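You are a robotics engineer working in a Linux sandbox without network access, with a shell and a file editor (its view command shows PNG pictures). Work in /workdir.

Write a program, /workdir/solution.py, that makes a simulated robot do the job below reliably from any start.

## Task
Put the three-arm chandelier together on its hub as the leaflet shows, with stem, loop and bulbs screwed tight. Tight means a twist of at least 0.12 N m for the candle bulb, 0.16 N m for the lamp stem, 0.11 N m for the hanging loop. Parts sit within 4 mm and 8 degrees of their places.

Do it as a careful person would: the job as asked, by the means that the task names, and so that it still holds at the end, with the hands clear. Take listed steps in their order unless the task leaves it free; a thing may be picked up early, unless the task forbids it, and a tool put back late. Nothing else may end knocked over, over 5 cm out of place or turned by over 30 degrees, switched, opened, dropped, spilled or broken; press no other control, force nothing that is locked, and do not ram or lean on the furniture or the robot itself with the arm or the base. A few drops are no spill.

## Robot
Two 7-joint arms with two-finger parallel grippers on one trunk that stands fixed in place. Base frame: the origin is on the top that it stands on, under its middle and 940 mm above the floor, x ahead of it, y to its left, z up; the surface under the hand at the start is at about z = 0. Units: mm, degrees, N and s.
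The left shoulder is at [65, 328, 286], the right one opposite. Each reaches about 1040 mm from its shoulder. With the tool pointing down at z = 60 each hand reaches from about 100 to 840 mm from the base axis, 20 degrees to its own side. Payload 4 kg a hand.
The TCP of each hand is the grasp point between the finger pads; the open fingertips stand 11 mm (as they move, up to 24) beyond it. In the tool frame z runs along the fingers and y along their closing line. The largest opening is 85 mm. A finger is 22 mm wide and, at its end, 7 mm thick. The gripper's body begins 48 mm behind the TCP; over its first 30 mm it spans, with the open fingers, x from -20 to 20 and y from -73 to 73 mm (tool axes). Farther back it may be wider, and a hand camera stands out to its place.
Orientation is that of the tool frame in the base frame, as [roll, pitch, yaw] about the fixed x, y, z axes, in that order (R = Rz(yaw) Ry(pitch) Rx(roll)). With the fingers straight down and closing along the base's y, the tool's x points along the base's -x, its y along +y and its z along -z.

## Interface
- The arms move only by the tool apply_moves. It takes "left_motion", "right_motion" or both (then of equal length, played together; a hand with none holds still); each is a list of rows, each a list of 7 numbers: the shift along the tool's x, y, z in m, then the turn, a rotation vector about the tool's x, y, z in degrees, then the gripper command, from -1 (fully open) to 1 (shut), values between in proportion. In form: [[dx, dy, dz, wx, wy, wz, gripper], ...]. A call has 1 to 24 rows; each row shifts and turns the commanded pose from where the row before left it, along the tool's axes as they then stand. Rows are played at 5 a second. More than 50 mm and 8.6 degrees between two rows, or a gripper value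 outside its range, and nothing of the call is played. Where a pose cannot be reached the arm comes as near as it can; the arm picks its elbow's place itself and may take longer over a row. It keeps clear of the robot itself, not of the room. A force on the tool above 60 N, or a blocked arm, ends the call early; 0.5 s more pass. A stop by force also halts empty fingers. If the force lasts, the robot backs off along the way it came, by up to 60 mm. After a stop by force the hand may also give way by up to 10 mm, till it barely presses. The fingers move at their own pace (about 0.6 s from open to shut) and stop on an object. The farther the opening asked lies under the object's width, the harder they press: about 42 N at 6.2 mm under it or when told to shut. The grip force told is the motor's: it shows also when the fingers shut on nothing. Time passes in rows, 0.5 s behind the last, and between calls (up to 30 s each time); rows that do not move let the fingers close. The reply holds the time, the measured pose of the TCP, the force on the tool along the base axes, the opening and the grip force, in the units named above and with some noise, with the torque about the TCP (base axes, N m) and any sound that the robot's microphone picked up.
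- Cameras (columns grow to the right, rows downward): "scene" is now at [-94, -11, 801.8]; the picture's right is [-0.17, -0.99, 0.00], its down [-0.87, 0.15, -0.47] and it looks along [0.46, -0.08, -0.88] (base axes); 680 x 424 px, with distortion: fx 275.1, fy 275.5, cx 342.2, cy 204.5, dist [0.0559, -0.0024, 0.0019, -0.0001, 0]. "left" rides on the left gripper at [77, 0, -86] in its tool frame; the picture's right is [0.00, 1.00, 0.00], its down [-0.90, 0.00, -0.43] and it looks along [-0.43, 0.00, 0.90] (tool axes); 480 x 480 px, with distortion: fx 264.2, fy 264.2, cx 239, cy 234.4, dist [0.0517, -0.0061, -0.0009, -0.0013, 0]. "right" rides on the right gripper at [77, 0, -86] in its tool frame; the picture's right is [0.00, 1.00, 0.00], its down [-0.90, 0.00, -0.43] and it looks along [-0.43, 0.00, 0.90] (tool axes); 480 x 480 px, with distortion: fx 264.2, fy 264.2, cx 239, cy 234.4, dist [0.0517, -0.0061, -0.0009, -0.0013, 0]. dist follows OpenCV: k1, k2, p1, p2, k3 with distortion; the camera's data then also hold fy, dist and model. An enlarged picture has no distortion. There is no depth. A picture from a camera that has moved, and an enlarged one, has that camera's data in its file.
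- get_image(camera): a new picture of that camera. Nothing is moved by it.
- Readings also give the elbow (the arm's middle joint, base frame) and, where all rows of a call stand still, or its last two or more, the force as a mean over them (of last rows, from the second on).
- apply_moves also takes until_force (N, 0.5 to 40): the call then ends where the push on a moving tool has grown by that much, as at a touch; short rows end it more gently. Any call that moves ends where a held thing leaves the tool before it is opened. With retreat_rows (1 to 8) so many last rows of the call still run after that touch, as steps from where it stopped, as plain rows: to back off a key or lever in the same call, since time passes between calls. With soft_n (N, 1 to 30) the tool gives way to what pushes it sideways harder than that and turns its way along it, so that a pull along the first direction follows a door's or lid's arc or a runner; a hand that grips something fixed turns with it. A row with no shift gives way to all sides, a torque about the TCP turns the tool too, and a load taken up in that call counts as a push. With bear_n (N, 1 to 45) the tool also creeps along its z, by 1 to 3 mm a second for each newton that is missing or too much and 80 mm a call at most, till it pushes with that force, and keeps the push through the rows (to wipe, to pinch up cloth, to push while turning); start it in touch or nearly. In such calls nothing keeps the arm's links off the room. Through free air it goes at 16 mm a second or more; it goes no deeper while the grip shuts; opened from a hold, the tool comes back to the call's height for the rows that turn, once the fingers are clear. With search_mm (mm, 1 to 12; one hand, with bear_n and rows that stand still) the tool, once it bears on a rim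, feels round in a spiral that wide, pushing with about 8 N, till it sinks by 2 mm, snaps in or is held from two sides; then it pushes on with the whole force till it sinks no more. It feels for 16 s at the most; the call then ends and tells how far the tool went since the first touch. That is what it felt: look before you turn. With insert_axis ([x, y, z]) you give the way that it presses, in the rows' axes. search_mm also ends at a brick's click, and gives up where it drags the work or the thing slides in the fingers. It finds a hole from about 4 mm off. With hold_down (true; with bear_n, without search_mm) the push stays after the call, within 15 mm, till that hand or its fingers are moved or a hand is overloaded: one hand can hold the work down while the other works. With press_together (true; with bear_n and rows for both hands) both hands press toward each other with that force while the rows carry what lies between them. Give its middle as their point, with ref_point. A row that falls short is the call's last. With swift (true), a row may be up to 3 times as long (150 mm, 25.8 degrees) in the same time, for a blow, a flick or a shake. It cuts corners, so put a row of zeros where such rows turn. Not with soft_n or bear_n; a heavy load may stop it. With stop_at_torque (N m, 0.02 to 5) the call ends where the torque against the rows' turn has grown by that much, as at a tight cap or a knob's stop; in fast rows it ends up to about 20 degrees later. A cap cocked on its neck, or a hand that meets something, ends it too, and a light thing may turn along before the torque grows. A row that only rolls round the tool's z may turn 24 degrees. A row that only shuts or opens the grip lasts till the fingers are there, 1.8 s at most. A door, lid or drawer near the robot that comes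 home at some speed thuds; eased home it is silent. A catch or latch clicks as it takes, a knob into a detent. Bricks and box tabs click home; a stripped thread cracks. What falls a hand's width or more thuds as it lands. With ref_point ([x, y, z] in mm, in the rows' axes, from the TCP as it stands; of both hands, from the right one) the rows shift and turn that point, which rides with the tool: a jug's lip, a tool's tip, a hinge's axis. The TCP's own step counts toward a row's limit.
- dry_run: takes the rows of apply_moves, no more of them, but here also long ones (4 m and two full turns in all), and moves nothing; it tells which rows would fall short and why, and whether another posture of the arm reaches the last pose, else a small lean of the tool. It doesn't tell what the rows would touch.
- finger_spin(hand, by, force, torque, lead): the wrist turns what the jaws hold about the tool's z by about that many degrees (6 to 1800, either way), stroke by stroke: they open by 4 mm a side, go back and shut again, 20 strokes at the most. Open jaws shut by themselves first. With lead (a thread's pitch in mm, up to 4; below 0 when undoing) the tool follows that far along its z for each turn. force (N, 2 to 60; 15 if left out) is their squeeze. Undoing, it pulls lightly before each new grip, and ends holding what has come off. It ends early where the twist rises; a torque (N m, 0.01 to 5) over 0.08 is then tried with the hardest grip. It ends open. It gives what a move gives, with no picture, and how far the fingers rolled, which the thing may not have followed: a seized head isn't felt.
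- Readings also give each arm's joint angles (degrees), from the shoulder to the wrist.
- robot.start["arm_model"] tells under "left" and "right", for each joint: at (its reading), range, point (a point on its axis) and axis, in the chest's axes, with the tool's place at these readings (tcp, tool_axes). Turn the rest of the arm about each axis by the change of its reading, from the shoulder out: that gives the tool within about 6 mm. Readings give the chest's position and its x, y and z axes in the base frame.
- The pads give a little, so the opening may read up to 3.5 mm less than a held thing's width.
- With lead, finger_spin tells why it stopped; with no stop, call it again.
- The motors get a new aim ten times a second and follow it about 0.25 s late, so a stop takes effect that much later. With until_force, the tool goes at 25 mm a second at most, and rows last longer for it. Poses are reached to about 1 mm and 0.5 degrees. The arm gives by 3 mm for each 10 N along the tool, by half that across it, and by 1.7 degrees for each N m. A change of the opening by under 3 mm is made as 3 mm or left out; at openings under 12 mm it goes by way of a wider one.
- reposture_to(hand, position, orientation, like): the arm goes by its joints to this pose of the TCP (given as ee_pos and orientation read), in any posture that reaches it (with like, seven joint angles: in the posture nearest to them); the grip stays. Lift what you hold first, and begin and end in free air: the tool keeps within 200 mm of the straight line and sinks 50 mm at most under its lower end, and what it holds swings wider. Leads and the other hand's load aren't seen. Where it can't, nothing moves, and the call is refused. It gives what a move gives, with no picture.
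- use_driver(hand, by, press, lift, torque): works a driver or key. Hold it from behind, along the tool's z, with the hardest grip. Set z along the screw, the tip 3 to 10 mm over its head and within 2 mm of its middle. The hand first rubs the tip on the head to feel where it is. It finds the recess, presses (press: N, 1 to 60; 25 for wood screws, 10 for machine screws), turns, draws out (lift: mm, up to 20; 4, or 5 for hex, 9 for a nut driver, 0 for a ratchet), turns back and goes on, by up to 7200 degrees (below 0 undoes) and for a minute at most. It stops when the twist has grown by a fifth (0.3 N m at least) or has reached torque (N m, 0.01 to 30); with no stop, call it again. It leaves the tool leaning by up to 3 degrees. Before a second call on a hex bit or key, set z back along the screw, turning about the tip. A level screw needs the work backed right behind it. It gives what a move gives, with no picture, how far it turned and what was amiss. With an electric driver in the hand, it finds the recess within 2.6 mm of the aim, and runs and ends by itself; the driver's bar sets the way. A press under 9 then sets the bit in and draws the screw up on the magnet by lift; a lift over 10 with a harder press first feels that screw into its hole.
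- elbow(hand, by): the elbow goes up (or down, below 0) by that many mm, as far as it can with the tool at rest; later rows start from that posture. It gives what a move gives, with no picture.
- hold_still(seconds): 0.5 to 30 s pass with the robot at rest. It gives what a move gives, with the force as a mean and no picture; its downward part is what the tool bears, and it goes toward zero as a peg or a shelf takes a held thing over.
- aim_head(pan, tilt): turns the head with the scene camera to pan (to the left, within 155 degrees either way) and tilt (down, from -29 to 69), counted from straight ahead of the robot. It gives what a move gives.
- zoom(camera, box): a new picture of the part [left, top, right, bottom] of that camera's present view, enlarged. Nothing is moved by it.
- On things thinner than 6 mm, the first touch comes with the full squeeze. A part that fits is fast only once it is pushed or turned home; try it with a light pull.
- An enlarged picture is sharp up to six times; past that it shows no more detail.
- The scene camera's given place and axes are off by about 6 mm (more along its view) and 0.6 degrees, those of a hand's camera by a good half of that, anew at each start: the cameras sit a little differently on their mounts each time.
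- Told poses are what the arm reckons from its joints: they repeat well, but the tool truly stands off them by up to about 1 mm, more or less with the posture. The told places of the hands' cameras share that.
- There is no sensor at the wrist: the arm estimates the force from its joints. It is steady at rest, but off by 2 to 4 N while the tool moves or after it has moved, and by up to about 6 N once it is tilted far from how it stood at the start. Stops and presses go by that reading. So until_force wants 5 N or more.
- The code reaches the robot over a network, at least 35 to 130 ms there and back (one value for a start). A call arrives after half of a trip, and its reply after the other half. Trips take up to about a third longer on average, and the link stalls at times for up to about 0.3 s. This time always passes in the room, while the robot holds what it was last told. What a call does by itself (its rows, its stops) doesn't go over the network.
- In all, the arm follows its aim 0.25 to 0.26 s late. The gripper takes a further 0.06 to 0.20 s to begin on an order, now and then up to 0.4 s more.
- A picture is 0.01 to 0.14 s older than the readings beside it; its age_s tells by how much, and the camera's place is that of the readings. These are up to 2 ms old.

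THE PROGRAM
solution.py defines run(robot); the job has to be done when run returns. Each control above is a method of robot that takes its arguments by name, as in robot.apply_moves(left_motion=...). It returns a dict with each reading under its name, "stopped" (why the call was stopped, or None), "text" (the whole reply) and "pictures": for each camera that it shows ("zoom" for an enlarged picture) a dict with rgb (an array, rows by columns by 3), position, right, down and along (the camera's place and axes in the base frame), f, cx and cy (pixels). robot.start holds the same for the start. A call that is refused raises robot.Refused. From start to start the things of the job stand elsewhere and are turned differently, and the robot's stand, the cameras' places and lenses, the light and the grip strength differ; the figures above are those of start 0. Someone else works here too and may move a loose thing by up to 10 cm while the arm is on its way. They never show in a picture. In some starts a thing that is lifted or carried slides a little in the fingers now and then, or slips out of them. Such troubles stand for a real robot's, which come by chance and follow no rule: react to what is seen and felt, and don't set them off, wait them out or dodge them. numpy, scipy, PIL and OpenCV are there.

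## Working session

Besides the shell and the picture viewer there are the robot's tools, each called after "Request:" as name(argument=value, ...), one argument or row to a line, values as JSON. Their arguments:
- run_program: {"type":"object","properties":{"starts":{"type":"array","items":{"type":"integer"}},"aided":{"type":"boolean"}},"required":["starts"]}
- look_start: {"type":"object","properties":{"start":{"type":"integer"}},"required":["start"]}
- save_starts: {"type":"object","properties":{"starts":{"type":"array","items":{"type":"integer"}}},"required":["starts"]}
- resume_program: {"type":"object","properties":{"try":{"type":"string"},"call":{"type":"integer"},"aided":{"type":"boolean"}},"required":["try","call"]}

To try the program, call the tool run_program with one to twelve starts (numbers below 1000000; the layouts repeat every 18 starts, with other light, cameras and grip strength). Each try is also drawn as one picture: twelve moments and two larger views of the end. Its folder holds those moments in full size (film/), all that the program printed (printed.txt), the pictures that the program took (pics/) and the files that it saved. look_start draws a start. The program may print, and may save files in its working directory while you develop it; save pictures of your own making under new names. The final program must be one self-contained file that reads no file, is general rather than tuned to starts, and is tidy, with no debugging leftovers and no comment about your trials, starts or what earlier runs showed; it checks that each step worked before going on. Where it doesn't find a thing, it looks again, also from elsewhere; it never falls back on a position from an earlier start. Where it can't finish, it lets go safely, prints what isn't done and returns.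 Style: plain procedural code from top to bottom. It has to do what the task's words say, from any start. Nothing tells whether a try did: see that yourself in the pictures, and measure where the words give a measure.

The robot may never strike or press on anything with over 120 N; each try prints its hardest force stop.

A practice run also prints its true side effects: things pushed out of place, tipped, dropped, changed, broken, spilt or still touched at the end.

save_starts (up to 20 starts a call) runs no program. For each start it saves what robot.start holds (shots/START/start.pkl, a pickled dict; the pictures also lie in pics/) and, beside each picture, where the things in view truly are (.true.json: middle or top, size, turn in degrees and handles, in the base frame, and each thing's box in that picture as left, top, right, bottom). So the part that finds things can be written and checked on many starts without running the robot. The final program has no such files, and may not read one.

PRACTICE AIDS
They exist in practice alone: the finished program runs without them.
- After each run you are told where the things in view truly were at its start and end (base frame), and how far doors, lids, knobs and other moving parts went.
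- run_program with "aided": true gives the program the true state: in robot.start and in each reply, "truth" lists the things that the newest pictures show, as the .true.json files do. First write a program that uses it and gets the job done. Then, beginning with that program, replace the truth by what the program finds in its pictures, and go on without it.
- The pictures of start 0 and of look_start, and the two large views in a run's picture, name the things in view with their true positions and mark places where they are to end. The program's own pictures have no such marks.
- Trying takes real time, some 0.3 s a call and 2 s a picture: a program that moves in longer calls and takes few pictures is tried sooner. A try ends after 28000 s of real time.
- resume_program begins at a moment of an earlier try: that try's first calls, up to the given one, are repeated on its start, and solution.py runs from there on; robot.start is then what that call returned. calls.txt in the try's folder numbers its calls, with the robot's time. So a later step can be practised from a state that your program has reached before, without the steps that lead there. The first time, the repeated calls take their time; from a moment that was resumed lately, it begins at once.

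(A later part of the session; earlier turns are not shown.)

```bash
cd /workdir && ls && wc -l src/*.py && cat build.sh && cat src/00_head.py src/10_shapes.py
```

```text
base0.py
build.sh
builds.py
dev.py
devtail.py
ed.py
exp0.py
exp1.py
exp2.py
mont.py
par.sh
pics
runs
shapefit.py
shots
show.py
solution.py
src
start0
t1.py
t2.py
t3.py
t4.py
t5.py
t6.py
t7.py
tmp
   74 src/00_head.py
   51 src/10_shapes.py
  183 src/12_solid.py
   53 src/14_hand.py
  139 src/20_fit.py
  164 src/22_match.py
  152 src/30_robot.py
  191 src/40_grips.py
   85 src/50_moves.py
 1092 total
#!/bin/bash
# build.sh            -> final;   build.sh dev [exp.py] -> with logging
cd /workdir; cat src/*.py > solution.py
if [ -n "$1" ]; then cat devtail.py >> solution.py; shift; for f in "$@"; do cat $f >> solution.py; done; fi
python3 -c "import ast;ast.parse(open('/workdir/solution.py').read())"
"""Puts the three-arm chandelier together on its hub, in the order of the leaflet.

Parts are found and measured by fitting their known outlines to the edges in pictures from
several sides. Lying parts are passed from hand to hand to get them upright. Lengths are in mm,
angles in degrees, and poses are 4 x 4 matrices in the base frame unless they are named otherwise.
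"""
import heapq
from functools import lru_cache
from itertools import count, permutations, product

import cv2
import numpy as np
from scipy.spatial import ConvexHull
from scipy.spatial.transform import Rotation

# ---------------------------------------------------------------- poses

X, Y, Z = np.eye(3)


def unit(v):
    return v / np.maximum(np.linalg.norm(v, axis=-1, keepdims=True), 1e-9)


def pose(rotation=np.eye(3), place=(0, 0, 0)):
    T = np.eye(4)
    T[:3, :3], T[:3, 3] = rotation, place
    return T


def shift(x, y, z):
    return pose(place=(x, y, z))


def turn(axis, angle):
    return pose(cv2.Rodrigues(np.radians(angle) * np.asarray(axis, float))[0])


def twist(v):
    """The pose made by a shift v[:3] and a rotation vector v[3:] in radians."""
    return pose(cv2.Rodrigues(np.array(v[3:], float))[0], v[:3])


def inverse(T):
    return pose(T[:3, :3].T, -T[:3, :3].T @ T[:3, 3])


def carry(T, points):
    return np.asarray(points, float) @ T[:3, :3].T + T[:3, 3]


def frame(z, x, place=(0, 0, 0)):
    """The pose with this z axis whose x axis comes nearest to x."""
    z = unit(np.asarray(z, float))
    y = unit(np.cross(z, x))
    return pose(np.stack([np.cross(y, z), y, z], 1), place)


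def angle_between(a, b):
    return np.degrees(np.arccos(np.clip(unit(a) @ unit(b), -1, 1)))


def apart(A, B):
    """Distance and angle between two poses."""
    cosine = (np.trace(A[:3, :3].T @ B[:3, :3]) - 1) / 2
    return np.linalg.norm(A[:3, 3] - B[:3, 3]), np.degrees(np.arccos(np.clip(cosine, -1, 1)))


def between(A, B, share):
    """The pose a share of the way from A to a pose B that is near it."""
    mixed = A * (1 - share) + B * share
    return frame(mixed[:3, 2], mixed[:3, 0], mixed[:3, 3])


# ---------------------------------------------------------------- the parts' shapes
# Each part has z up as it sits in the lamp, and its origin on the axis by which it is joined.
# ("round", x, profile): the (radius, z) profile turned about the upright through (x, 0).
# ("tube", radius, path): a round bar along an (x, z) path.  ("box", low corner, high corner).
# ("marks", corners): a line that is seen on the surface.

RING = [(15.1 * np.sin(a), 33.0 + 15.1 * np.cos(a)) for a in np.linspace(0, 2 * np.pi, 17)]
SLOT_RADIUS = 19.0
SOCKET_X = 96.0
SLOT = [(SLOT_RADIUS + a * 4.13, b * 4.13, 0) for a, b in ((1, 1), (-1, 1), (-1, -1), (1, -1), (1, 1))]
SHAPES = {
    "hub": [("round", 0, [(0, -28), (28, -28), (29, -26), (29, -1.9), (28, 0), (4.85, 0), (4.85, 38.3), (4, 40), (0, 40)])]
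           + [("marks", carry(turn(Z, a), SLOT)) for a in (0, 120, 240)],
    "arm": [("box", (-4, -4, -20), (4, 4, 0)), ("box", (-9, -6.9, 0), (9.3, 6.9, 7.8)),
            ("tube", 3.5, [(9.5, 4), (19, 3.8), (27.3, 0.4), (35.9, -8.1), (47, -16.5), (61.7, -19.7), (77, -16.1),
                           (89.8, -8), (94.5, -0.7)]),
            ("round", SOCKET_X, [(0, 0.8), (4, 0.8), (15, 6), (15, 9), (9.45, 9), (9.45, 59), (8.2, 61), (6.3, 61),
                                 (6.3, 46), (0, 46)])],
    "cover": [("round", 0, [(5.55, 0), (29, 0), (29, 9), (22, 13), (12, 15.5), (5.55, 16), (5.55, 0)])],
    "stem": [("round", 0, [(0, 20), (5.2, 20), (5.2, 0), (12.8, 0), (12.7, 4), (10.1, 11.6), (9.9, 21.4), (16, 33),
                           (15.9, 53.6), (8, 72.7), (8, 90.3), (11, 96.5), (10.9, 100.2), (3.7, 100.2), (3.7, 111),
                           (2.8, 112), (0, 112)])],
    "loop": [("round", 0, [(0, 13), (4.35, 13), (4.35, 0), (12, 0), (11.9, 8), (8.5, 14.7), (5.4, 18.2), (0, 18.2)]),
             ("tube", 3.45, RING)],
    "cup": [("round", 0, [(10.1, 0), (26, 0), (26, 13), (23.3, 13), (23.3, 3.5), (10.1, 3.5), (10.1, 0)])],
    "sleeve": [("round", 0, [(10.05, 0), (13.45, 0), (13.45, 46), (10.05, 46), (10.05, 0)])],
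    "bulb": [("round", 0, [(0, 0), (2.5, 0), (5.6, 3), (5.6, 14), (9, 14), (10.5, 18), (11.5, 25), (15.5, 34),
                           (17.5, 44), (17.2, 53), (14, 66), (8, 79), (2.5, 86), (0, 86)])],
}
# The two boards with their holders, and the hub's jig, as boxes: x, y, length, width, bottom, top.
STANDS = {
    "arm board": [(0, 0, 265, 360, 0, 8.5)] + [(x, y, length, 24, 8.5, top) for y in (-105, 0, 105)
                                               for x, length, top in ((-87.5, 24, 40.5), (-25.5, 20, 17))],
    "trim board": [(0, 0, 235, 360, 0, 8.5), (-67.5, 130, 9, 9, 8.5, 22.5)]
                  + [(80.5, y, 30, 30, 8.5, 26.5) for y in (-133, -44.5, 44.5)],
    "jig": [(0, 0, 130, 130, 0, 10), (0, 0, 70, 70, 10, 52)],
}
SHAPES.update({kind: [("box", (x - a / 2, y - b / 2, bottom), (x + a / 2, y + b / 2, top))
                      for x, y, a, b, bottom, top in boxes] for kind, boxes in STANDS.items()})
# Things that may stand near the work and are only kept clear of: a line that shows, and sections from the foot up.
CIRCLE = np.array([(np.cos(a), np.sin(a), 0) for a in np.linspace(0, 2 * np.pi, 25)])
EDGE = np.array([150 * Y, -150 * Y])
BYSTANDERS = {
    "leaflet": ([(80, 150, 143), *EDGE + 5 * Z, (80, -150, 143)], [EDGE - 2 * X, EDGE + (205, 0, 375)]),
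    "bowl": (130.5 * CIRCLE + 95 * Z, [65 * CIRCLE, 112 * CIRCLE + 45 * Z, 135 * CIRCLE + 100 * Z]),
    "beaker": (39 * CIRCLE + 93 * Z, [39 * CIRCLE, 45 * CIRCLE + 102 * Z]),
}
SHAPES.update({kind: [("marks", line)] for kind, (line, _) in BYSTANDERS.items()})
PARTS = ["arm"] * 3 + ["cover", "stem", "loop"] + ["cup"] * 3 + ["sleeve"] * 3 + ["bulb"] * 3
```

```bash
cd /workdir && cat src/12_solid.py src/14_hand.py src/20_fit.py
```

```text
def along(path, step):
    """Evenly spread points on a path, with its direction at each."""
    points, ways = [], []
    path = np.asarray(path, float)
    for a, b in zip(path[:-1], path[1:]):
        n = int(np.linalg.norm(b - a) / step + 0.6)
        points += [a + (b - a) * (k + 0.5) / n for k in range(n)]
        ways += [unit(b - a)] * n
    return np.array(points), np.array(ways)


def path_distance(u, v, path):
    """Distance from plane points to a path, and whether the closed path encloses them."""
    distance, inside = np.full(u.shape, 1e6, np.float32), np.zeros(u.shape, bool)
    for (a, b), (c, d) in zip(path[:-1], path[1:]):
        if a == 0 and c == 0:
            continue
        s = np.clip(((u - a) * (c - a) + (v - b) * (d - b)) / ((c - a) ** 2 + (d - b) ** 2), 0, 1)
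        distance = np.minimum(distance, np.hypot(u - a - s * (c - a), v - b - s * (d - b)))
        if b != d:
            inside ^= ((b > v) != (d > v)) & (u < a + (v - b) * (c - a) / (d - b))
    return distance, inside


def box_distance(points, low, high):
    out = np.maximum(np.asarray(low) - points, points - np.asarray(high))
    return np.linalg.norm(np.maximum(out, 0), axis=-1) + np.minimum(out.max(-1), 0)


def box_edges(low, high):
    picks = [np.array(p) for p in np.ndindex(2, 2, 2)]
    return [(np.where(p, high, low), np.where(q, high, low)) for p in picks for q in picks
            if (q >= p).all() and (q - p).sum() == 1]


def surface_distance(kind, points):
    """Signed distance from points in a part's frame to its surface."""
    x, y, z = np.moveaxis(points, -1, 0)
    nearest = np.full(x.shape, 1e6)
    for form, *size in SHAPES[kind]:
        if form == "round":
            distance, inside = path_distance(np.hypot(x - size[0], y), z, size[1])
            nearest = np.minimum(nearest, np.where(inside, -distance, distance))
        elif form == "tube":
            nearest = np.minimum(nearest, np.hypot(path_distance(x, z, size[1])[0], y) - size[0])
        elif form == "box":
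            nearest = np.minimum(nearest, box_distance(points, *size))
    return nearest


@lru_cache(None)
def bounds(kind):
    corners = []
    for form, *size in SHAPES[kind]:
        if form == "round":
            corners += [(size[0] + s * r, s * r, z) for r, z in size[1] for s in (-1, 1)]
        elif form == "tube":
            corners += [np.array([x, 0, z]) + s * size[0] for x, z in size[1] for s in (-1, 1)]
        else:
            corners += size if form == "box" else list(size[0])
    return np.min(corners, 0).astype(float), np.max(corners, 0).astype(float)


@lru_cache(None)
def voxels(kind):
    """The inside of a part on a grid of half millimetres, and the grid's first point."""
    low, high = bounds(kind)
    xs, ys, zs = (np.arange(a - 1, b + 1.2, 0.5, dtype=np.float32) for a, b in zip(low, high))
    slabs = [surface_distance(kind, np.stack(np.meshgrid(part, ys, zs, indexing="ij"), -1)) < -0.45
             for part in np.array_split(xs, len(xs) // 4)]
    return np.concatenate(slabs), low - 1


@lru_cache(None)
def samples(kind, step):
    """The points from which a part's outline is drawn.

    creases: point, direction and the normals of both faces (opposed where the edge always shows);
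    walls: x of the axis, radius, z and the profile's direction; bars: point, direction, radius.
    """
    creases, walls, bars = [np.zeros((0, 12))], [np.zeros((0, 5))], [np.zeros((0, 7))]
    for form, *size in SHAPES[kind]:
        lines = []
        if form == "round":
            profile = np.array(size[1], float)
            points, ways = along(profile, step)
            walls.append(np.c_[np.full(len(points), size[0]), points, ways][ways[:, 1] > 0.05])
            ways = unit(np.diff(profile, axis=0))
            for (r, z), before, after in zip(profile[1:], ways, np.roll(ways, -1, 0)):
                a = np.linspace(0, 2 * np.pi, int(2 * np.pi * r / step), endpoint=False)
                out = np.stack([np.cos(a), np.sin(a), 0 * a], 1)
                first, second = (out * way[1] - Z * way[0] for way in (before, after))
                creases.append(np.c_[out * r + (size[0], 0, z), np.cross(Z, out), first,
                                     -first if before @ after < 0.75 else second])
        elif form == "tube":
            points, ways = along([(x, 0, z) for x, z in size[1]], step)
            bars.append(np.c_[points, ways, np.full(len(points), size[0])])
        elif form == "box":
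            lines = box_edges(*size)
        else:
            lines = size
        for line in lines:
            points, ways = along(line, step)
            if len(points):
                creases.append(np.c_[points, ways, np.tile([1, 1, 1, -1, -1, -1], (len(points), 1))])
    return np.concatenate(creases), np.concatenate(walls), np.concatenate(bars)


def hidden_by_boxes(boxes, points, eye):
    way = (eye - points + 1e-9)[:, None]
    a, b = (boxes[:, 0] - points[:, None]) / way, (boxes[:, 1] - points[:, None]) / way
    return (np.minimum(np.maximum(a, b).min(2), 1) > np.maximum(np.minimum(a, b).max(2), 0)).any(1)


def hidden_by(kind, points, eye):
    """Which points a part hides from an eye; all in the part's frame."""
    if kind in BYSTANDERS:
        return np.zeros(len(points), bool)
    if kind in STANDS:
        return hidden_by_boxes(np.array([box[1:] for box in SHAPES[kind]]) + [[0.3], [-0.3]], points, eye)
    grid, first = voxels(kind)
    low, high = bounds(kind)
    way = unit(eye - points) + 1e-9
    a, b = (low - points) / way, (high - points) / way
    enter, leave = np.maximum(np.minimum(a, b).max(1), 0), np.maximum(a, b).min(1)
    hidden = leave > enter
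    if hidden.any():
        depth = enter[hidden, None] + (leave - enter)[hidden, None] * np.linspace(0.05, 1, 36) ** 1.5
        cell = np.rint((points[hidden, None] + depth[..., None] * way[hidden, None] - first) * 2)
        cell = np.clip(cell, 0, np.array(grid.shape) - 1).astype(int)
        hidden[hidden.copy()] = grid[cell[..., 0], cell[..., 1], cell[..., 2]].any(1)
    return hidden


def outline(kind, eye, step):
    """Points and directions of the edges that an eye sees on a part; all in the part's frame."""
    creases, walls, bars = samples(kind, step)
    sight = eye - creases[:, :3]
    found = [creases[(sight * creases[:, 6:9]).sum(1) * (sight * creases[:, 9:]).sum(1) <= 0, :6]]
    x, r, z, dr, dz = walls.T
    cosine = (r - dr / dz * (z - eye[2])) / np.maximum(np.hypot(eye[0] - x, eye[1]), 1e-6)
    aside = unit(np.cross(bars[:, 3:6], eye - bars[:, :3])) * bars[:, 6:]
    for side in (-1, 1):
        a = np.arctan2(eye[1], eye[0] - x) + side * np.arccos(np.clip(cosine, -1, 1))
        c, s = np.cos(a), np.sin(a)
        found.append(np.stack([x + r * c, r * s, z, dr * c, dr * s, dz], 1)[abs(cosine) < 0.95])
        found.append(np.c_[bars[:, :3] + side * aside, bars[:, 3:6]])
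    found = np.concatenate(found)
    found = found[abs((unit(eye - found[:, :3]) * found[:, 3:]).sum(1)) < 0.96]
    found = found[~hidden_by(kind, found[:, :3], eye)]
    return found[:, :3], found[:, 3:]


def middle(kind, T):
    return carry(T, np.mean(bounds(kind), 0))


@lru_cache(None)
def skin(kind):
    """Points spread over a part's surface, or over a stand's edges and the tops of its blocks."""
    if kind in BYSTANDERS:
        sections = BYSTANDERS[kind][1]
        return np.concatenate([along(line, 7)[0] for low, high in zip(sections, sections[1:])
                               for line in np.linspace(low, high, int((high - low)[0, 2] / 6))])
    creases, walls, bars = samples(kind, 4.0)
    points = [creases[:, :3]]
    for x, r, z, _, _ in walls:
        a = np.linspace(0, 2 * np.pi, int(r * 1.3) + 3, endpoint=False)
        points.append(np.c_[x + r * np.cos(a), r * np.sin(a), z + 0 * a])
    for a in np.arange(6) * np.pi / 3:
        points.append(bars[:, :3] + bars[:, 6:] * (np.cos(a) * Y + np.sin(a) * np.cross(bars[:, 3:6], Y)))
    for x, y, length, width, _, top in STANDS.get(kind, [])[1:]:
        points.append(np.mgrid[x - length / 2:x + length / 2:6, y - width / 2:y + width / 2:6, top:top + 1].reshape(3, -1).T)
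    return np.concatenate(points)


def gap(kind, T, other_kind, other_pose):
    """The least distance between a part and another thing; below zero where they overlap."""
    points = carry(inverse(other_pose) @ T, skin(kind))
    rough = box_distance(points, *bounds(other_kind))
    return rough.min() if rough.min() > 15 else surface_distance(other_kind, points[rough < 25]).min()


# ---------------------------------------------------------------- the robot's shape

LIMB_RADIUS = 52.0


def fingertip(width):
    """How far the fingertips stand beyond the TCP at this opening."""
    return np.sqrt(57.5 ** 2 - (width / 2 - 5.5) ** 2) - 33


@lru_cache(200)
def hand_boxes(width):
    """The hand as boxes (low corner, high corner) in the tool frame: pads first, cameras last."""
    y, tip = width / 2, fingertip(width)
    finger = [((-11, y, tip - 38), (11, y + 7, tip)), ((-8, y + 6, tip - 45), (8, y + 13.5, tip - 6)),
              ((-19, y, -75), (19, y + 15, tip - 37)), ((-14, y + 12, -80), (14, y + 33, tip - 43)),
              ((-14, 20, -95), (14, 62 + width / 8, -52 + width / 8))]
    pairs = [box for (a, b, c), (d, e, f) in finger for box in (((a, b, c), (d, e, f)), ((a, -e, c), (d, -b, f)))]
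    return np.array(pairs + [((-20, -43, -104), (20, 43, -48)), ((-38, -27, -260), (38, 27, -101)),
                             ((-27, -38, -260), (27, 38, -101)), ((-58, -18, -121), (-30, 18, -82)),
                             ((30, -46, -170), (80, 46, -136)), ((60, -20, -118), (100, 20, -82))], float)


@lru_cache(200)
def hand_skin(width, step):
    """Points along the edges of the hand's boxes."""
    return np.unique(np.concatenate([np.linspace(a, b, int(np.linalg.norm(b - a) / step) + 2)
                                     for box in hand_boxes(width) for a, b in box_edges(*box)]), axis=0)


def hand_gap(tool, width, points, back=0.0):
    """How near the points come to a hand that backs off this far; all but its fingertips get 2 mm more room."""
    boxes = hand_boxes(width)
    low, high = boxes[:, 0] - back * Z, boxes[:, 1]
    points = carry(inverse(tool), points)
    points = points[((points > low.min(0) - 25) & (points < high.max(0) + 25)).all(1)]
    return (box_distance(points[:, None], low, high) - 2 * (np.arange(len(boxes)) > 3)).min(initial=25)


def hidden_by_hand(width, points, eye):
    """Which points a hand hides from an eye; all in the tool frame."""
    boxes = hand_boxes(width) + np.array([[-1.0], [1.0]])
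    return hidden_by_boxes(boxes[box_distance(eye, boxes[:, 0], boxes[:, 1]) > 5], points, eye)


def hidden_by_limbs(limbs, points, eye):
    """Which points the arms hide from an eye, given points along their middles."""
    limbs = limbs - eye
    depth = unit(points - eye) @ limbs.T
    return (((limbs ** 2).sum(1) - depth ** 2 < LIMB_RADIUS ** 2) & (depth > 0)
            & (depth < np.linalg.norm(points - eye, axis=1, keepdims=True))).any(1)


# ---------------------------------------------------------------- fitting outlines to pictures
# A view is a picture with its camera's pose ("eye"), its lens and the hands that may be in the way.

# The share of its outline that shows as edges on each kind of thing; bright metal shows the least.
SHOWING = {"arm": 0.62, "stem": 0.6, "bulb": 0.72, "cup": 0.76, "cover": 0.78, "sleeve": 0.84, "loop": 0.82, "hub": 0.75,
           "arm board": 0.7, "trim board": 0.65, "jig": 0.75, "leaflet": 0.8, "bowl": 0.8, "beaker": 0.85}
SURE, LIKELY, ABSENT = 0.88, 0.72, 0.5


def edge_field(rgb, blur):
    """Per pixel, the products xx, xy and yy of the colour gradient."""
    image = cv2.GaussianBlur(np.sqrt(rgb.astype(np.float32) + 12) * 20, (0, 0), blur)
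    gx, gy = (cv2.Sobel(image, cv2.CV_32F, a, 1 - a, scale=0.125) for a in (1, 0))
    return np.stack([(gx * gx).mean(2), (gx * gy).mean(2), (gy * gy).mean(2)], -1)


def edge_strength(field, nx, ny):
    """The gradient across a line with this normal, and what is left of it if a slant is held against it."""
    xx, xy, yy = np.moveaxis(field, -1, 0)
    across = np.maximum(xx * nx * nx + 2 * xy * nx * ny + yy * ny * ny, 0)
    slope = np.sqrt(across)
    return slope, np.maximum(slope - 2.2 * np.sqrt(np.maximum(xx + yy - across, 0)) - 0.3, 0)


def project(view, points):
    local = (points - view["eye"][:3, 3]) @ view["eye"][:3, :3]
    return local[..., :2] / np.maximum(local[..., 2:], 1) * view["f"] + view["centre"]


def visible(view, points, others=()):
    """Which points a view shows, with the robot and these other things (kind, pose) in the way."""
    eye = view["eye"][:3, 3]
    pixels = project(view, points)
    keep = ((pixels > 3) & (pixels < np.array(view["rgb"].shape[1::-1]) - 4)).all(1)
    keep &= ~hidden_by_limbs(view["limbs"], points, eye)
    for tool, width in view["hands"]:
        back = inverse(tool)
        keep &= ~hidden_by_hand(width, carry(back, points), carry(back, eye))
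    for kind, T in others:
        back = inverse(T)
        keep &= ~hidden_by(kind, carry(back, points), carry(back, eye))
    return keep


def seen_outline(view, kind, T, step, others=()):
    """The part's outline in a view: its points in the room, their pixels and the normals there."""
    points, ways = outline(kind, carry(inverse(T), view["eye"][:3, 3]), step)
    points, ways = carry(T, points), ways @ T[:3, :3].T
    pixels = project(view, points)
    normals = unit(project(view, points + 0.1 * ways) - pixels)[:, ::-1] * (1, -1)
    keep = visible(view, points, others)
    return points[keep], pixels[keep], normals[keep]


def edges_near(view, kind, T, reach, step, others=()):
    """For each outline point: where it is, the way in which a move of it shows, the size of a pixel
    there, and the offsets (along that way) and weights of the strongest edges within reach."""
    points, pixels, normals = seen_outline(view, kind, T, step, others)
    if len(points) == 0:
        return points, points, np.zeros(0), np.zeros((0, 6)), np.zeros((0, 6))
    local = carry(inverse(view["eye"]), points)
    way = np.c_[normals, -(normals * local[:, :2]).sum(1) / local[:, 2]] @ view["eye"][:3, :3].T
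    grain = np.maximum(local[:, 2], 20) / view["f"]
    n = int(np.clip(reach / np.median(grain), 4, 70))
    line = (pixels[:, None] + np.arange(-n, n + 1)[:, None] * normals[:, None]).astype(np.float32)
    field = cv2.remap(view["field"], line, None, cv2.INTER_LINEAR)
    slope, strength = edge_strength(field, normals[:, :1], normals[:, 1:])
    before, at, after = slope[:, :-2], slope[:, 1:-1], slope[:, 2:]
    weight = ((at > before) & (at >= after)) * strength[:, 1:-1] ** 2 / (strength[:, 1:-1] ** 2 + 6)
    offset = np.arange(1 - n, n) + np.clip((after - before) / np.maximum(4 * at - 2 * before - 2 * after, 1e-6), -1, 1)
    best = np.argsort(-weight * (1 - 0.5 * abs(offset) / n), 1)[:, :6]
    return (points, way, grain, np.take_along_axis(offset, best, 1) * grain[:, None],
            np.take_along_axis(weight, best, 1))


def settle(J, offsets, weights, spread, stiffness, strain):
    """The change of the unknowns that best lays the outline points on edges, against a spring."""
    change = np.zeros(J.shape[1])
    for _ in range(6):
        likely = weights * np.exp(-0.5 * ((offsets - (J @ change)[:, None]) / spread[:, None]) ** 2)
        likely /= (likely.sum(1, keepdims=True) + 0.25) * spread[:, None] ** 2 * 8
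        change = np.linalg.solve((J.T * likely.sum(1)) @ J + stiffness,
                                 J.T @ (likely * offsets).sum(1) - stiffness @ strain)
    return change


def agreement(views, kind, T, others=()):
    """How well the part's visible outline lies on edges in the views; about 1 where the pose is right."""
    found = [edges_near(view, kind, T, 1.0, 2.0, others) for view in views]
    _, _, grain, offsets, weights = (np.concatenate(a) for a in zip(*found))
    near = np.exp(-0.5 * (offsets / np.maximum(0.5, grain)[:, None]) ** 4)
    return float(np.minimum(2 * weights * near, 1).max(1, initial=0).sum() / (len(grain) + 10) / SHOWING[kind])


def fit_all(views, bodies, doubt, others=(), loose=None):
    """Lays the outlines of bodies on the edges of the views, from poses that are off by about doubt.

    A body is (kind, pose, slack); the slack is how far it may be off along and about its own axes.
    loose gives the same for cameras that may be off on their mounts.
    The result is the poses, their agreement with the views, and the corrections of the loose cameras.
    """
    loose = loose or {}
    views = [dict(view) for view in views]
    kinds, poses, slacks = (list(a) for a in zip(*bodies))
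    slack = np.array(slacks + [(0.2,) * 3 + (0.06,) * 3] * len(views) + list(loose.values()), float)
    stiffness = np.diag((slack * np.repeat([1, np.pi / 180], 3)).ravel() ** -2)
    mount = {camera: len(bodies) + len(views) + k for k, camera in enumerate(loose)}
    strain = np.zeros(slack.shape)
    for spread in [*np.geomspace(doubt, 0.3, 2 + int(2.5 * np.log(doubt / 0.3))), 0.22]:
        rows = []
        centres = [middle(kind, T) for kind, T in zip(kinds, poses)]
        for b, v in np.ndindex(len(bodies), len(views)):
            rest = [*others, *(pair for k, pair in enumerate(zip(kinds, poses)) if k != b)]
            points, way, grain, offsets, weights = edges_near(views[v], kinds[b], poses[b], 3 * spread,
                                                              3.0 if spread > 0.6 else 1.5, rest)
            J = np.zeros((len(points), *slack.shape))
            J[:, b] = np.c_[way, np.cross(points - centres[b], way)] @ np.kron(np.eye(2), poses[b][:3, :3])
            points, way = carry(inverse(views[v]["eye"]), points), way @ views[v]["eye"][:3, :3]
            J[:, len(bodies) + v] = -np.c_[way, np.cross(points, way)]
            if views[v]["camera"] in mount:
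                J[:, mount[views[v]["camera"]]] = J[:, len(bodies) + v]
            rows.append((J.reshape(len(points), slack.size), offsets, weights, np.maximum(spread, 0.8 * grain)))
        change = settle(*(np.concatenate(a) for a in zip(*rows)), stiffness, strain.ravel()).reshape(-1, 6)
        strain += change
        for b, kind in enumerate(kinds):
            centre = np.mean(bounds(kind), 0)
            poses[b] = poses[b] @ shift(*centre) @ twist(change[b]) @ shift(*-centre)
        for view, own in zip(views, change[len(bodies):]):
            view["eye"] = view["eye"] @ twist(own + (change[mount[view["camera"]]] if view["camera"] in mount else 0))
    scores = [agreement(views, kind, T, [*others, *(pair for k, pair in enumerate(zip(kinds, poses)) if k != b)])
              for b, (kind, T) in enumerate(zip(kinds, poses))]
    return poses, scores, {camera: twist(strain[k]) for camera, k in mount.items()}


def fit(views, kind, T, doubt, others=(), slack=(15, 15, 15, 15, 15, 15), loose=None):
    poses, scores, _ = fit_all(views, [(kind, T, slack)], doubt, others, loose)
    return poses[0], scores[0]
```

```bash
cd /workdir && cat src/22_match.py src/30_robot.py
```

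```text
# ---------------------------------------------------------------- finding things in pictures
# How a thing may rest: (roll, pitch, height of its middle, range of yaws that look different).

TIPPED = [(0, 0, 16, 1), (18, 0, 16, 360)]
RESTS = {"hub": [(0, 0, 88, 120)], "cover": TIPPED, "cup": TIPPED,
         "arm": [(side * roll, 0, 20, 360) for side in (-1, 1) for roll in (82, 100)] + [(0, 0, 61, 360)],
         "stem": [(90, 0, 22, 360), (0, 0, 65, 1)], "loop": [(102, 0, 16, 360), (0, 0, 33, 180)],
         "sleeve": [(90, 0, 19, 180), (0, 0, 28, 1)], "bulb": [(88, 0, 24, 360), (68, 0, 30, 360), (0, 0, 55, 1)],
         "arm board": [(0, 0, 20, 360)], "trim board": [(0, 0, 13, 360)], "jig": [(0, 0, 26, 90)],
         "leaflet": [(0, 0, 74, 360)], "bowl": [(0, 0, 95, 1)], "beaker": [(0, 0, 93, 1)]}
# Parts that look much the same end for end: the height to turn them about, and how much better that has to fit.
REVERSIBLE = {"bulb": (48, 0.05), "stem": (43, 0.05), "cup": (6.5, 0.35), "cover": (8, 0.12)}
PLANE_Z = 20.0
SLANTS = 12


@lru_cache(120)
def stencils(kind, cell, aside, height):
    """A thing's resting poses with their outlines as cast on a level plane: slant, row and column of each point."""
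    eye = np.array([aside, 0.0, height])
    low, high = bounds(kind)
    size = np.linalg.norm(high - low)
    made = []
    for roll, pitch, level, yaws in RESTS[kind]:
        step = 45 if RESTS[kind] is TIPPED else min(12, 400 * cell / size)
        for yaw in np.linspace(0, yaws, int(yaws / step + 0.99), endpoint=False):
            T = (pose(place=eye * (level - PLANE_Z) / height) @ turn(Z, yaw) @ turn(Y, pitch) @ turn(X, roll)
                 @ pose(place=-(low + high) / 2))
            points, ways = outline(kind, carry(inverse(T), eye), 2.5 * cell)
            ends = carry(T, [points, points + ways])
            here, there = (eye + (ends - eye) * height / (height - ends[..., 2:]))[..., :2] / cell
            slant = np.arctan2(*(there - here).T[::-1]) / np.pi * SLANTS
            made.append((T, np.rint([np.rint(slant) % SLANTS, here[:, 1], here[:, 0]]).astype(np.int16)))
    return made


def slant_maps(view, patch, cell, half):
    """For a square of the level plane as a view shows it: how near each cell is to an edge of each slant."""
    x, y = np.meshgrid(*[np.arange(-2 * half, 2 * half + 1) * cell / 2] * 2)
    pixels = project(view, carry(patch, np.stack([x, y, 0 * x], -1))).astype(np.float32)
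    shrink = np.linalg.norm(pixels[2 * half, 2 * half] - pixels[2 * half + 1, 2 * half])
    smooth = cv2.GaussianBlur(view["rgb"], (0, 0), max(0.3, 0.4 * shrink))
    field = edge_field(cv2.remap(smooth, pixels, None, cv2.INTER_LINEAR, borderMode=cv2.BORDER_REPLICATE), 0.7)
    inside = ((pixels > 0) & (pixels < view["rgb"].shape[1::-1])).all(-1)
    maps = []
    for a in np.arange(SLANTS) * np.pi / SLANTS:
        strength = edge_strength(field, float(-np.sin(a)), float(np.cos(a)))[1] * inside
        near = cv2.GaussianBlur(cv2.dilate(strength ** 2 / (strength ** 2 + 12), np.ones((3, 3))), (0, 0), 1.0)[::2, ::2]
        maps.append(near - 0.8 * cv2.blur(near, (15, 15)))
    return np.rint(np.array(maps) * 100).astype(np.int8)


def guesses(view, spot, kinds, cell=2, span=43):
    """The likeliest poses of these kinds within span cells of a spot, as (merit, kind, pose)."""
    sight = view["eye"][:3, 3] - (*spot[:2], PLANE_Z)
    patch = frame(Z, sight + 1e-3 * X, (*spot[:2], PLANE_Z))
    height = 1.3 ** np.rint(np.log(sight[2]) / np.log(1.3))
    aside = height * np.rint(np.hypot(*sight[:2]) / sight[2] * 7) / 7
    margin = 65
    windows = np.lib.stride_tricks.sliding_window_view(slant_maps(view, patch, cell, span + margin),
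                                                       (2 * span + 1,) * 2, (1, 2))
    found = []
    for kind in kinds:
        made = stencils(kind, cell, aside, height)
        merits = np.array([windows[slant, row + margin, column + margin].sum(0, dtype=np.int16) / (len(row) + 8)
                           for _, (slant, row, column) in made])
        for _ in range(4):
            k, row, column = np.unravel_index(merits.argmax(), merits.shape)
            found.append((merits[k, row, column], kind,
                          patch @ shift((column - span) * cell, (row - span) * cell, 0) @ made[k][0]))
            merits[:, max(row - 6, 0):row + 7, max(column - 6, 0):column + 7] = -100
    return found


def best_views(views, point, radius, count):
    """The views, each from a place of its own, that best show what lies within a radius of a point."""
    def rating(view):
        sight = view["eye"][:3, 3] - point
        shown = visible(view, point + radius * np.array([0 * X, X, -X, Y, -Y])).mean()
        return shown ** 3 * unit(sight)[2] / max(np.linalg.norm(sight) / view["f"], radius / 60)

    chosen = []
    for worth, view in sorted(((rating(view), view) for view in views), key=lambda pair: -pair[0]):
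        if worth > 0.02 and all(apart(view["eye"], other["eye"])[0] > 40 for other in chosen):
            chosen.append(view)
    return chosen[:count]


def around(bodies, point, radius):
    """Those of the bodies (kind, pose) that come within a radius of a point."""
    return [(kind, T) for kind, T in bodies if box_distance(carry(inverse(T), point), *bounds(kind)) < radius]


def floor_under(points, bodies, margin):
    """The height of the table, or of a stand's plate widened by a margin, under each point."""
    floor = np.zeros(len(points))
    for kind, T in bodies:
        if kind in STANDS:
            _, _, length, width, _, top = STANDS[kind][0]
            floor[(abs(carry(inverse(T), points)[:, :2]) - margin < (length / 2, width / 2)).all(1)] = top
    return floor


def above_floor(kind, T, others):
    points = carry(T, skin(kind))
    return (points[:, 2] - floor_under(points, others, -2)).min()


def has_room(kind, T, others, overlap):
    """Whether a thing can be there without going deeper than overlap into the floor or another part."""
    near = [other for other in around(others, middle(kind, T), 80) if other[0] in (*PARTS, "hub", kind)]
    if kind not in PARTS:
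        return all(other != kind or apart(T, there)[0] > 60 for other, there in near)
    return above_floor(kind, T, others) > -1.5 * overlap and all(
        min(gap(kind, T, *other), gap(*other, kind, T)) > -overlap
        and np.linalg.norm(middle(kind, T) - middle(*other)) > 8 for other in near)


def fit_resting(views, kind, T, doubt, others):
    """Fits a thing that rests among others, in the views that show it best; tries it end for end, too."""
    views = best_views(views, middle(kind, T), 35, 4 if kind in PARTS else 7)
    if not views:
        return T, 0.0
    others = around(others, middle(kind, T), 90)
    slack = (15,) * 6 if kind in PARTS else (15, 15, 0.3 if kind in STANDS else 6, 0.1, 0.1, 10)
    T, score = fit(views, kind, T, doubt, others, slack)
    if score > 0.3:
        T, score = fit(views, kind, T, doubt / 2, others, slack)
    if 0.3 < score < SURE and kind in REVERSIBLE:
        height, margin = REVERSIBLE[kind]
        other, other_score = fit(views, kind, T @ shift(0, 0, 2 * height) @ turn(X, 180), doubt, others, slack)
        if other_score > score + margin:
            return fit(views, kind, other, doubt / 2, others, slack)
    return T, score


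def search(views, wanted, spots, known):
    """Looks round the spots for the wanted kinds; gives (kind, pose) for each thing that is found."""
    wanted, found, doubtful = list(wanted), [], []
    cell = 2 if set(wanted) & {*PARTS, "hub"} else 4

    def accept(kind, T):
        if kind in wanted and has_room(kind, T, known + found, 3):
            found.append((kind, T))
            wanted.remove(kind)

    for rank in range(3):
        ideas = [idea for spot in spots if wanted
                 for view in best_views(views, np.array([*spot[:2], PLANE_Z]), 40 * cell, rank + 1)[rank:]
                 for idea in guesses(view, spot, sorted(set(wanted)), cell)]
        tried = []
        for _, kind, T in sorted(ideas, key=lambda idea: -idea[0]):
            if kind in wanted and tried.count(kind) < 14 and has_room(kind, T, known + found, 9):
                tried.append(kind)
                T, score = fit_resting(views, kind, T, 2 * cell, known + found)
                if score > SURE:
                    accept(kind, T)
                elif score > LIKELY:
                    doubtful.append((score, kind, T))
    for _, kind, T in sorted(doubtful, key=lambda idea: -idea[0]):
        accept(kind, T)
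    return found


# ---------------------------------------------------------------- talking to the robot

HANDS = ("left", "right")
OTHER = {"left": "right", "right": "left"}
OUTWARD = {"left": Y, "right": -Y}
link = {}
hands = {hand: {} for hand in HANDS}
cameras = {camera: {} for camera in (*HANDS, "scene")}
things = []


class Trouble(Exception):
    """A step did not go as planned."""


def forget(thing):
    things[:] = [other for other in things if other is not thing]


def take_readings(reply):
    for hand, state in hands.items():
        if hand + "_ee_pos" in reply:
            axes = Rotation.from_euler("xyz", reply[hand + "_orientation"], degrees=True).as_matrix()
            state.update(tool=pose(axes, reply[hand + "_ee_pos"]), width=float(reply[hand + "_gripper_width"]),
                         joints=np.array(reply[hand + "_joint angles"]), elbow=np.array(reply[hand + "_elbow"]),
                         force=np.array(reply[hand + "_force"]), torque=np.array(reply[hand + "_torque"]))
        part = state.get("load")
        if part and state["width"] < 0.5 * part["width"]:
            state.update(load=None, aim=state["tool"])
            forget(part)
        elif part:
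            part["pose"] = state["tool"] @ inverse(part["grip"])


def call(control, **arguments):
    robot = link["robot"]
    try:
        reply = getattr(robot, control)(**arguments)
    except robot.Refused as refusal:
        raise Trouble(f"{control} was refused: {refusal}") from refusal
    take_readings(reply)
    return reply


def camera_pose(picture):
    return frame(picture["along"], picture["right"], picture["position"])


def connect(robot):
    link.clear()
    link["robot"] = robot
    things.clear()
    for state in hands.values():
        state.clear()
    take_readings(robot.start)
    chest = pose(np.array(robot.start["chest axes"]).T, robot.start["chest position"])
    for hand, state in hands.items():
        model = robot.start["arm_model"][hand]
        _, shoulder, _, elbow, _, wrist, _, tcp = carry(chest, [*model["point"], model["tcp"]])
        state.update(aim=state["tool"], shoulder=shoulder, opening=85.0, load=None,
                     lengths=np.linalg.norm(np.diff([shoulder, elbow, wrist, tcp], axis=0), axis=1))
    for camera, state in cameras.items():
        picture = robot.start["pictures"][camera]
        state.update(mount=inverse(carrier(camera)) @ camera_pose(picture), correction=np.eye(4), f=picture["f"],
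                     centre=np.array([picture["cx"], picture["cy"]]), size=np.array(picture["rgb"].shape[1::-1]))


def carrier(camera):
    return hands[camera]["tool"] if camera in hands else np.eye(4)


def wrist_at(hand, tool):
    return tool[..., :3, 3] - tool[..., :3, 2] * hands[hand]["lengths"][2]


def limb(hand):
    """Points along the middle of an arm, from its foot to the hand."""
    state = hands[hand]
    return along([state["shoulder"] - 180 * Z, state["shoulder"], state["elbow"], wrist_at(hand, state["tool"]),
                  carry(state["tool"], -240 * Z)], 40)[0]


def rows_along(path, opening):
    """The rows of apply_moves that lead from the first pose of a path through the others."""
    grip = float(np.clip(1 - opening / 42.5, -1, 1))
    steps = [inverse(A) @ B for A, B in zip(path[:-1], path[1:])]
    return [[*(step[:3, 3] / 1000).tolist(), *Rotation.from_matrix(step[:3, :3]).as_rotvec(degrees=True).tolist(), grip]
            for step in steps]


def roll_between(A, B):
    """How far a tool still has to roll about its z after it has tilted from A's z to B's."""
    rest = (turn(unit(np.cross(A[:3, 2], B[:3, 2])), angle_between(A[:3, 2], B[:3, 2])) @ A)[:3, :3].T @ B[:3, :3]
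    return np.degrees(np.arctan2(rest[1, 0], rest[0, 0]))


def sweep(A, B, extra_roll=0, stride=45.0, swing=8.0):
    """Poses on the straight way from A to B; the tool may roll a whole turn more on it."""
    axis = unit(np.cross(A[:3, 2], B[:3, 2]))
    tilt, roll = angle_between(A[:3, 2], B[:3, 2]), roll_between(A, B) + extra_roll
    n = int(max(apart(A, B)[0] / stride, np.hypot(tilt, roll) / swing)) + 1
    return [pose((turn(axis, tilt * s) @ A @ turn(Z, roll * s))[:3, :3], A[:3, 3] * (1 - s) + B[:3, 3] * s)
            for s in np.arange(1, n + 1) / n]


def play(hand, path, **options):
    """Moves a hand through the poses of a path; gives the reason if it was stopped.

    Rows count from the commanded pose ("aim"), which is followed here and drawn toward the readings.
    """
    state = hands[hand]
    while path:
        n = len(path) if len(path) <= 24 else min(24, len(path) - 4)
        rows = rows_along([state["aim"], *path[:n]], state["opening"])
        stopped = call("apply_moves", **{hand + "_motion": rows}, **options)["stopped"]
        distance, angle = apart(path[n - 1], state["tool"])
        if stopped or "bear_n" in options or distance > 4 or angle > 2:
            state["aim"] = state["tool"]
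        elif apart(state["aim"], state["tool"])[0] > 15:
            state["aim"] = between(path[n - 1], state["tool"], 0.4)
        else:
            state["aim"] = path[n - 1]
        if stopped:
            return stopped
        path = path[n:]
    return None


def glide(hand, goal, stride=25.0, **options):
    return play(hand, sweep(hands[hand]["aim"], goal, stride=stride), **options)


def set_fingers(hand, opening):
    hands[hand]["opening"] = opening
    play(hand, [hands[hand]["aim"]])


def snap(camera, target, size):
    """A view from a camera, enlarged to about this size round a point."""
    state = cameras[camera]
    lens = dict(state, eye=carrier(camera) @ state["mount"] @ state["correction"])
    depth = max(carry(inverse(lens["eye"]), target)[2], 30)
    half = state["size"] / 2 * np.clip(state["f"] * size / depth / state["size"][1], 1 / 6, 1)
    spot = np.clip(project(lens, np.asarray(target, float)), half, state["size"] - half)
    box = [int(round(a)) for a in (*(spot - half), *(spot + half))]
    picture = call("zoom", camera=camera, box=box)["pictures"]["zoom"]
    return dict(camera=camera, rgb=picture["rgb"], field=edge_field(picture["rgb"], 1.0), f=picture["f"],
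                eye=camera_pose(picture) @ state["correction"], centre=np.array([picture["cx"], picture["cy"]]),
                hands=[(hand["tool"], hand["width"]) for hand in hands.values()],
                limbs=np.concatenate([limb(hand) for hand in HANDS]))
```

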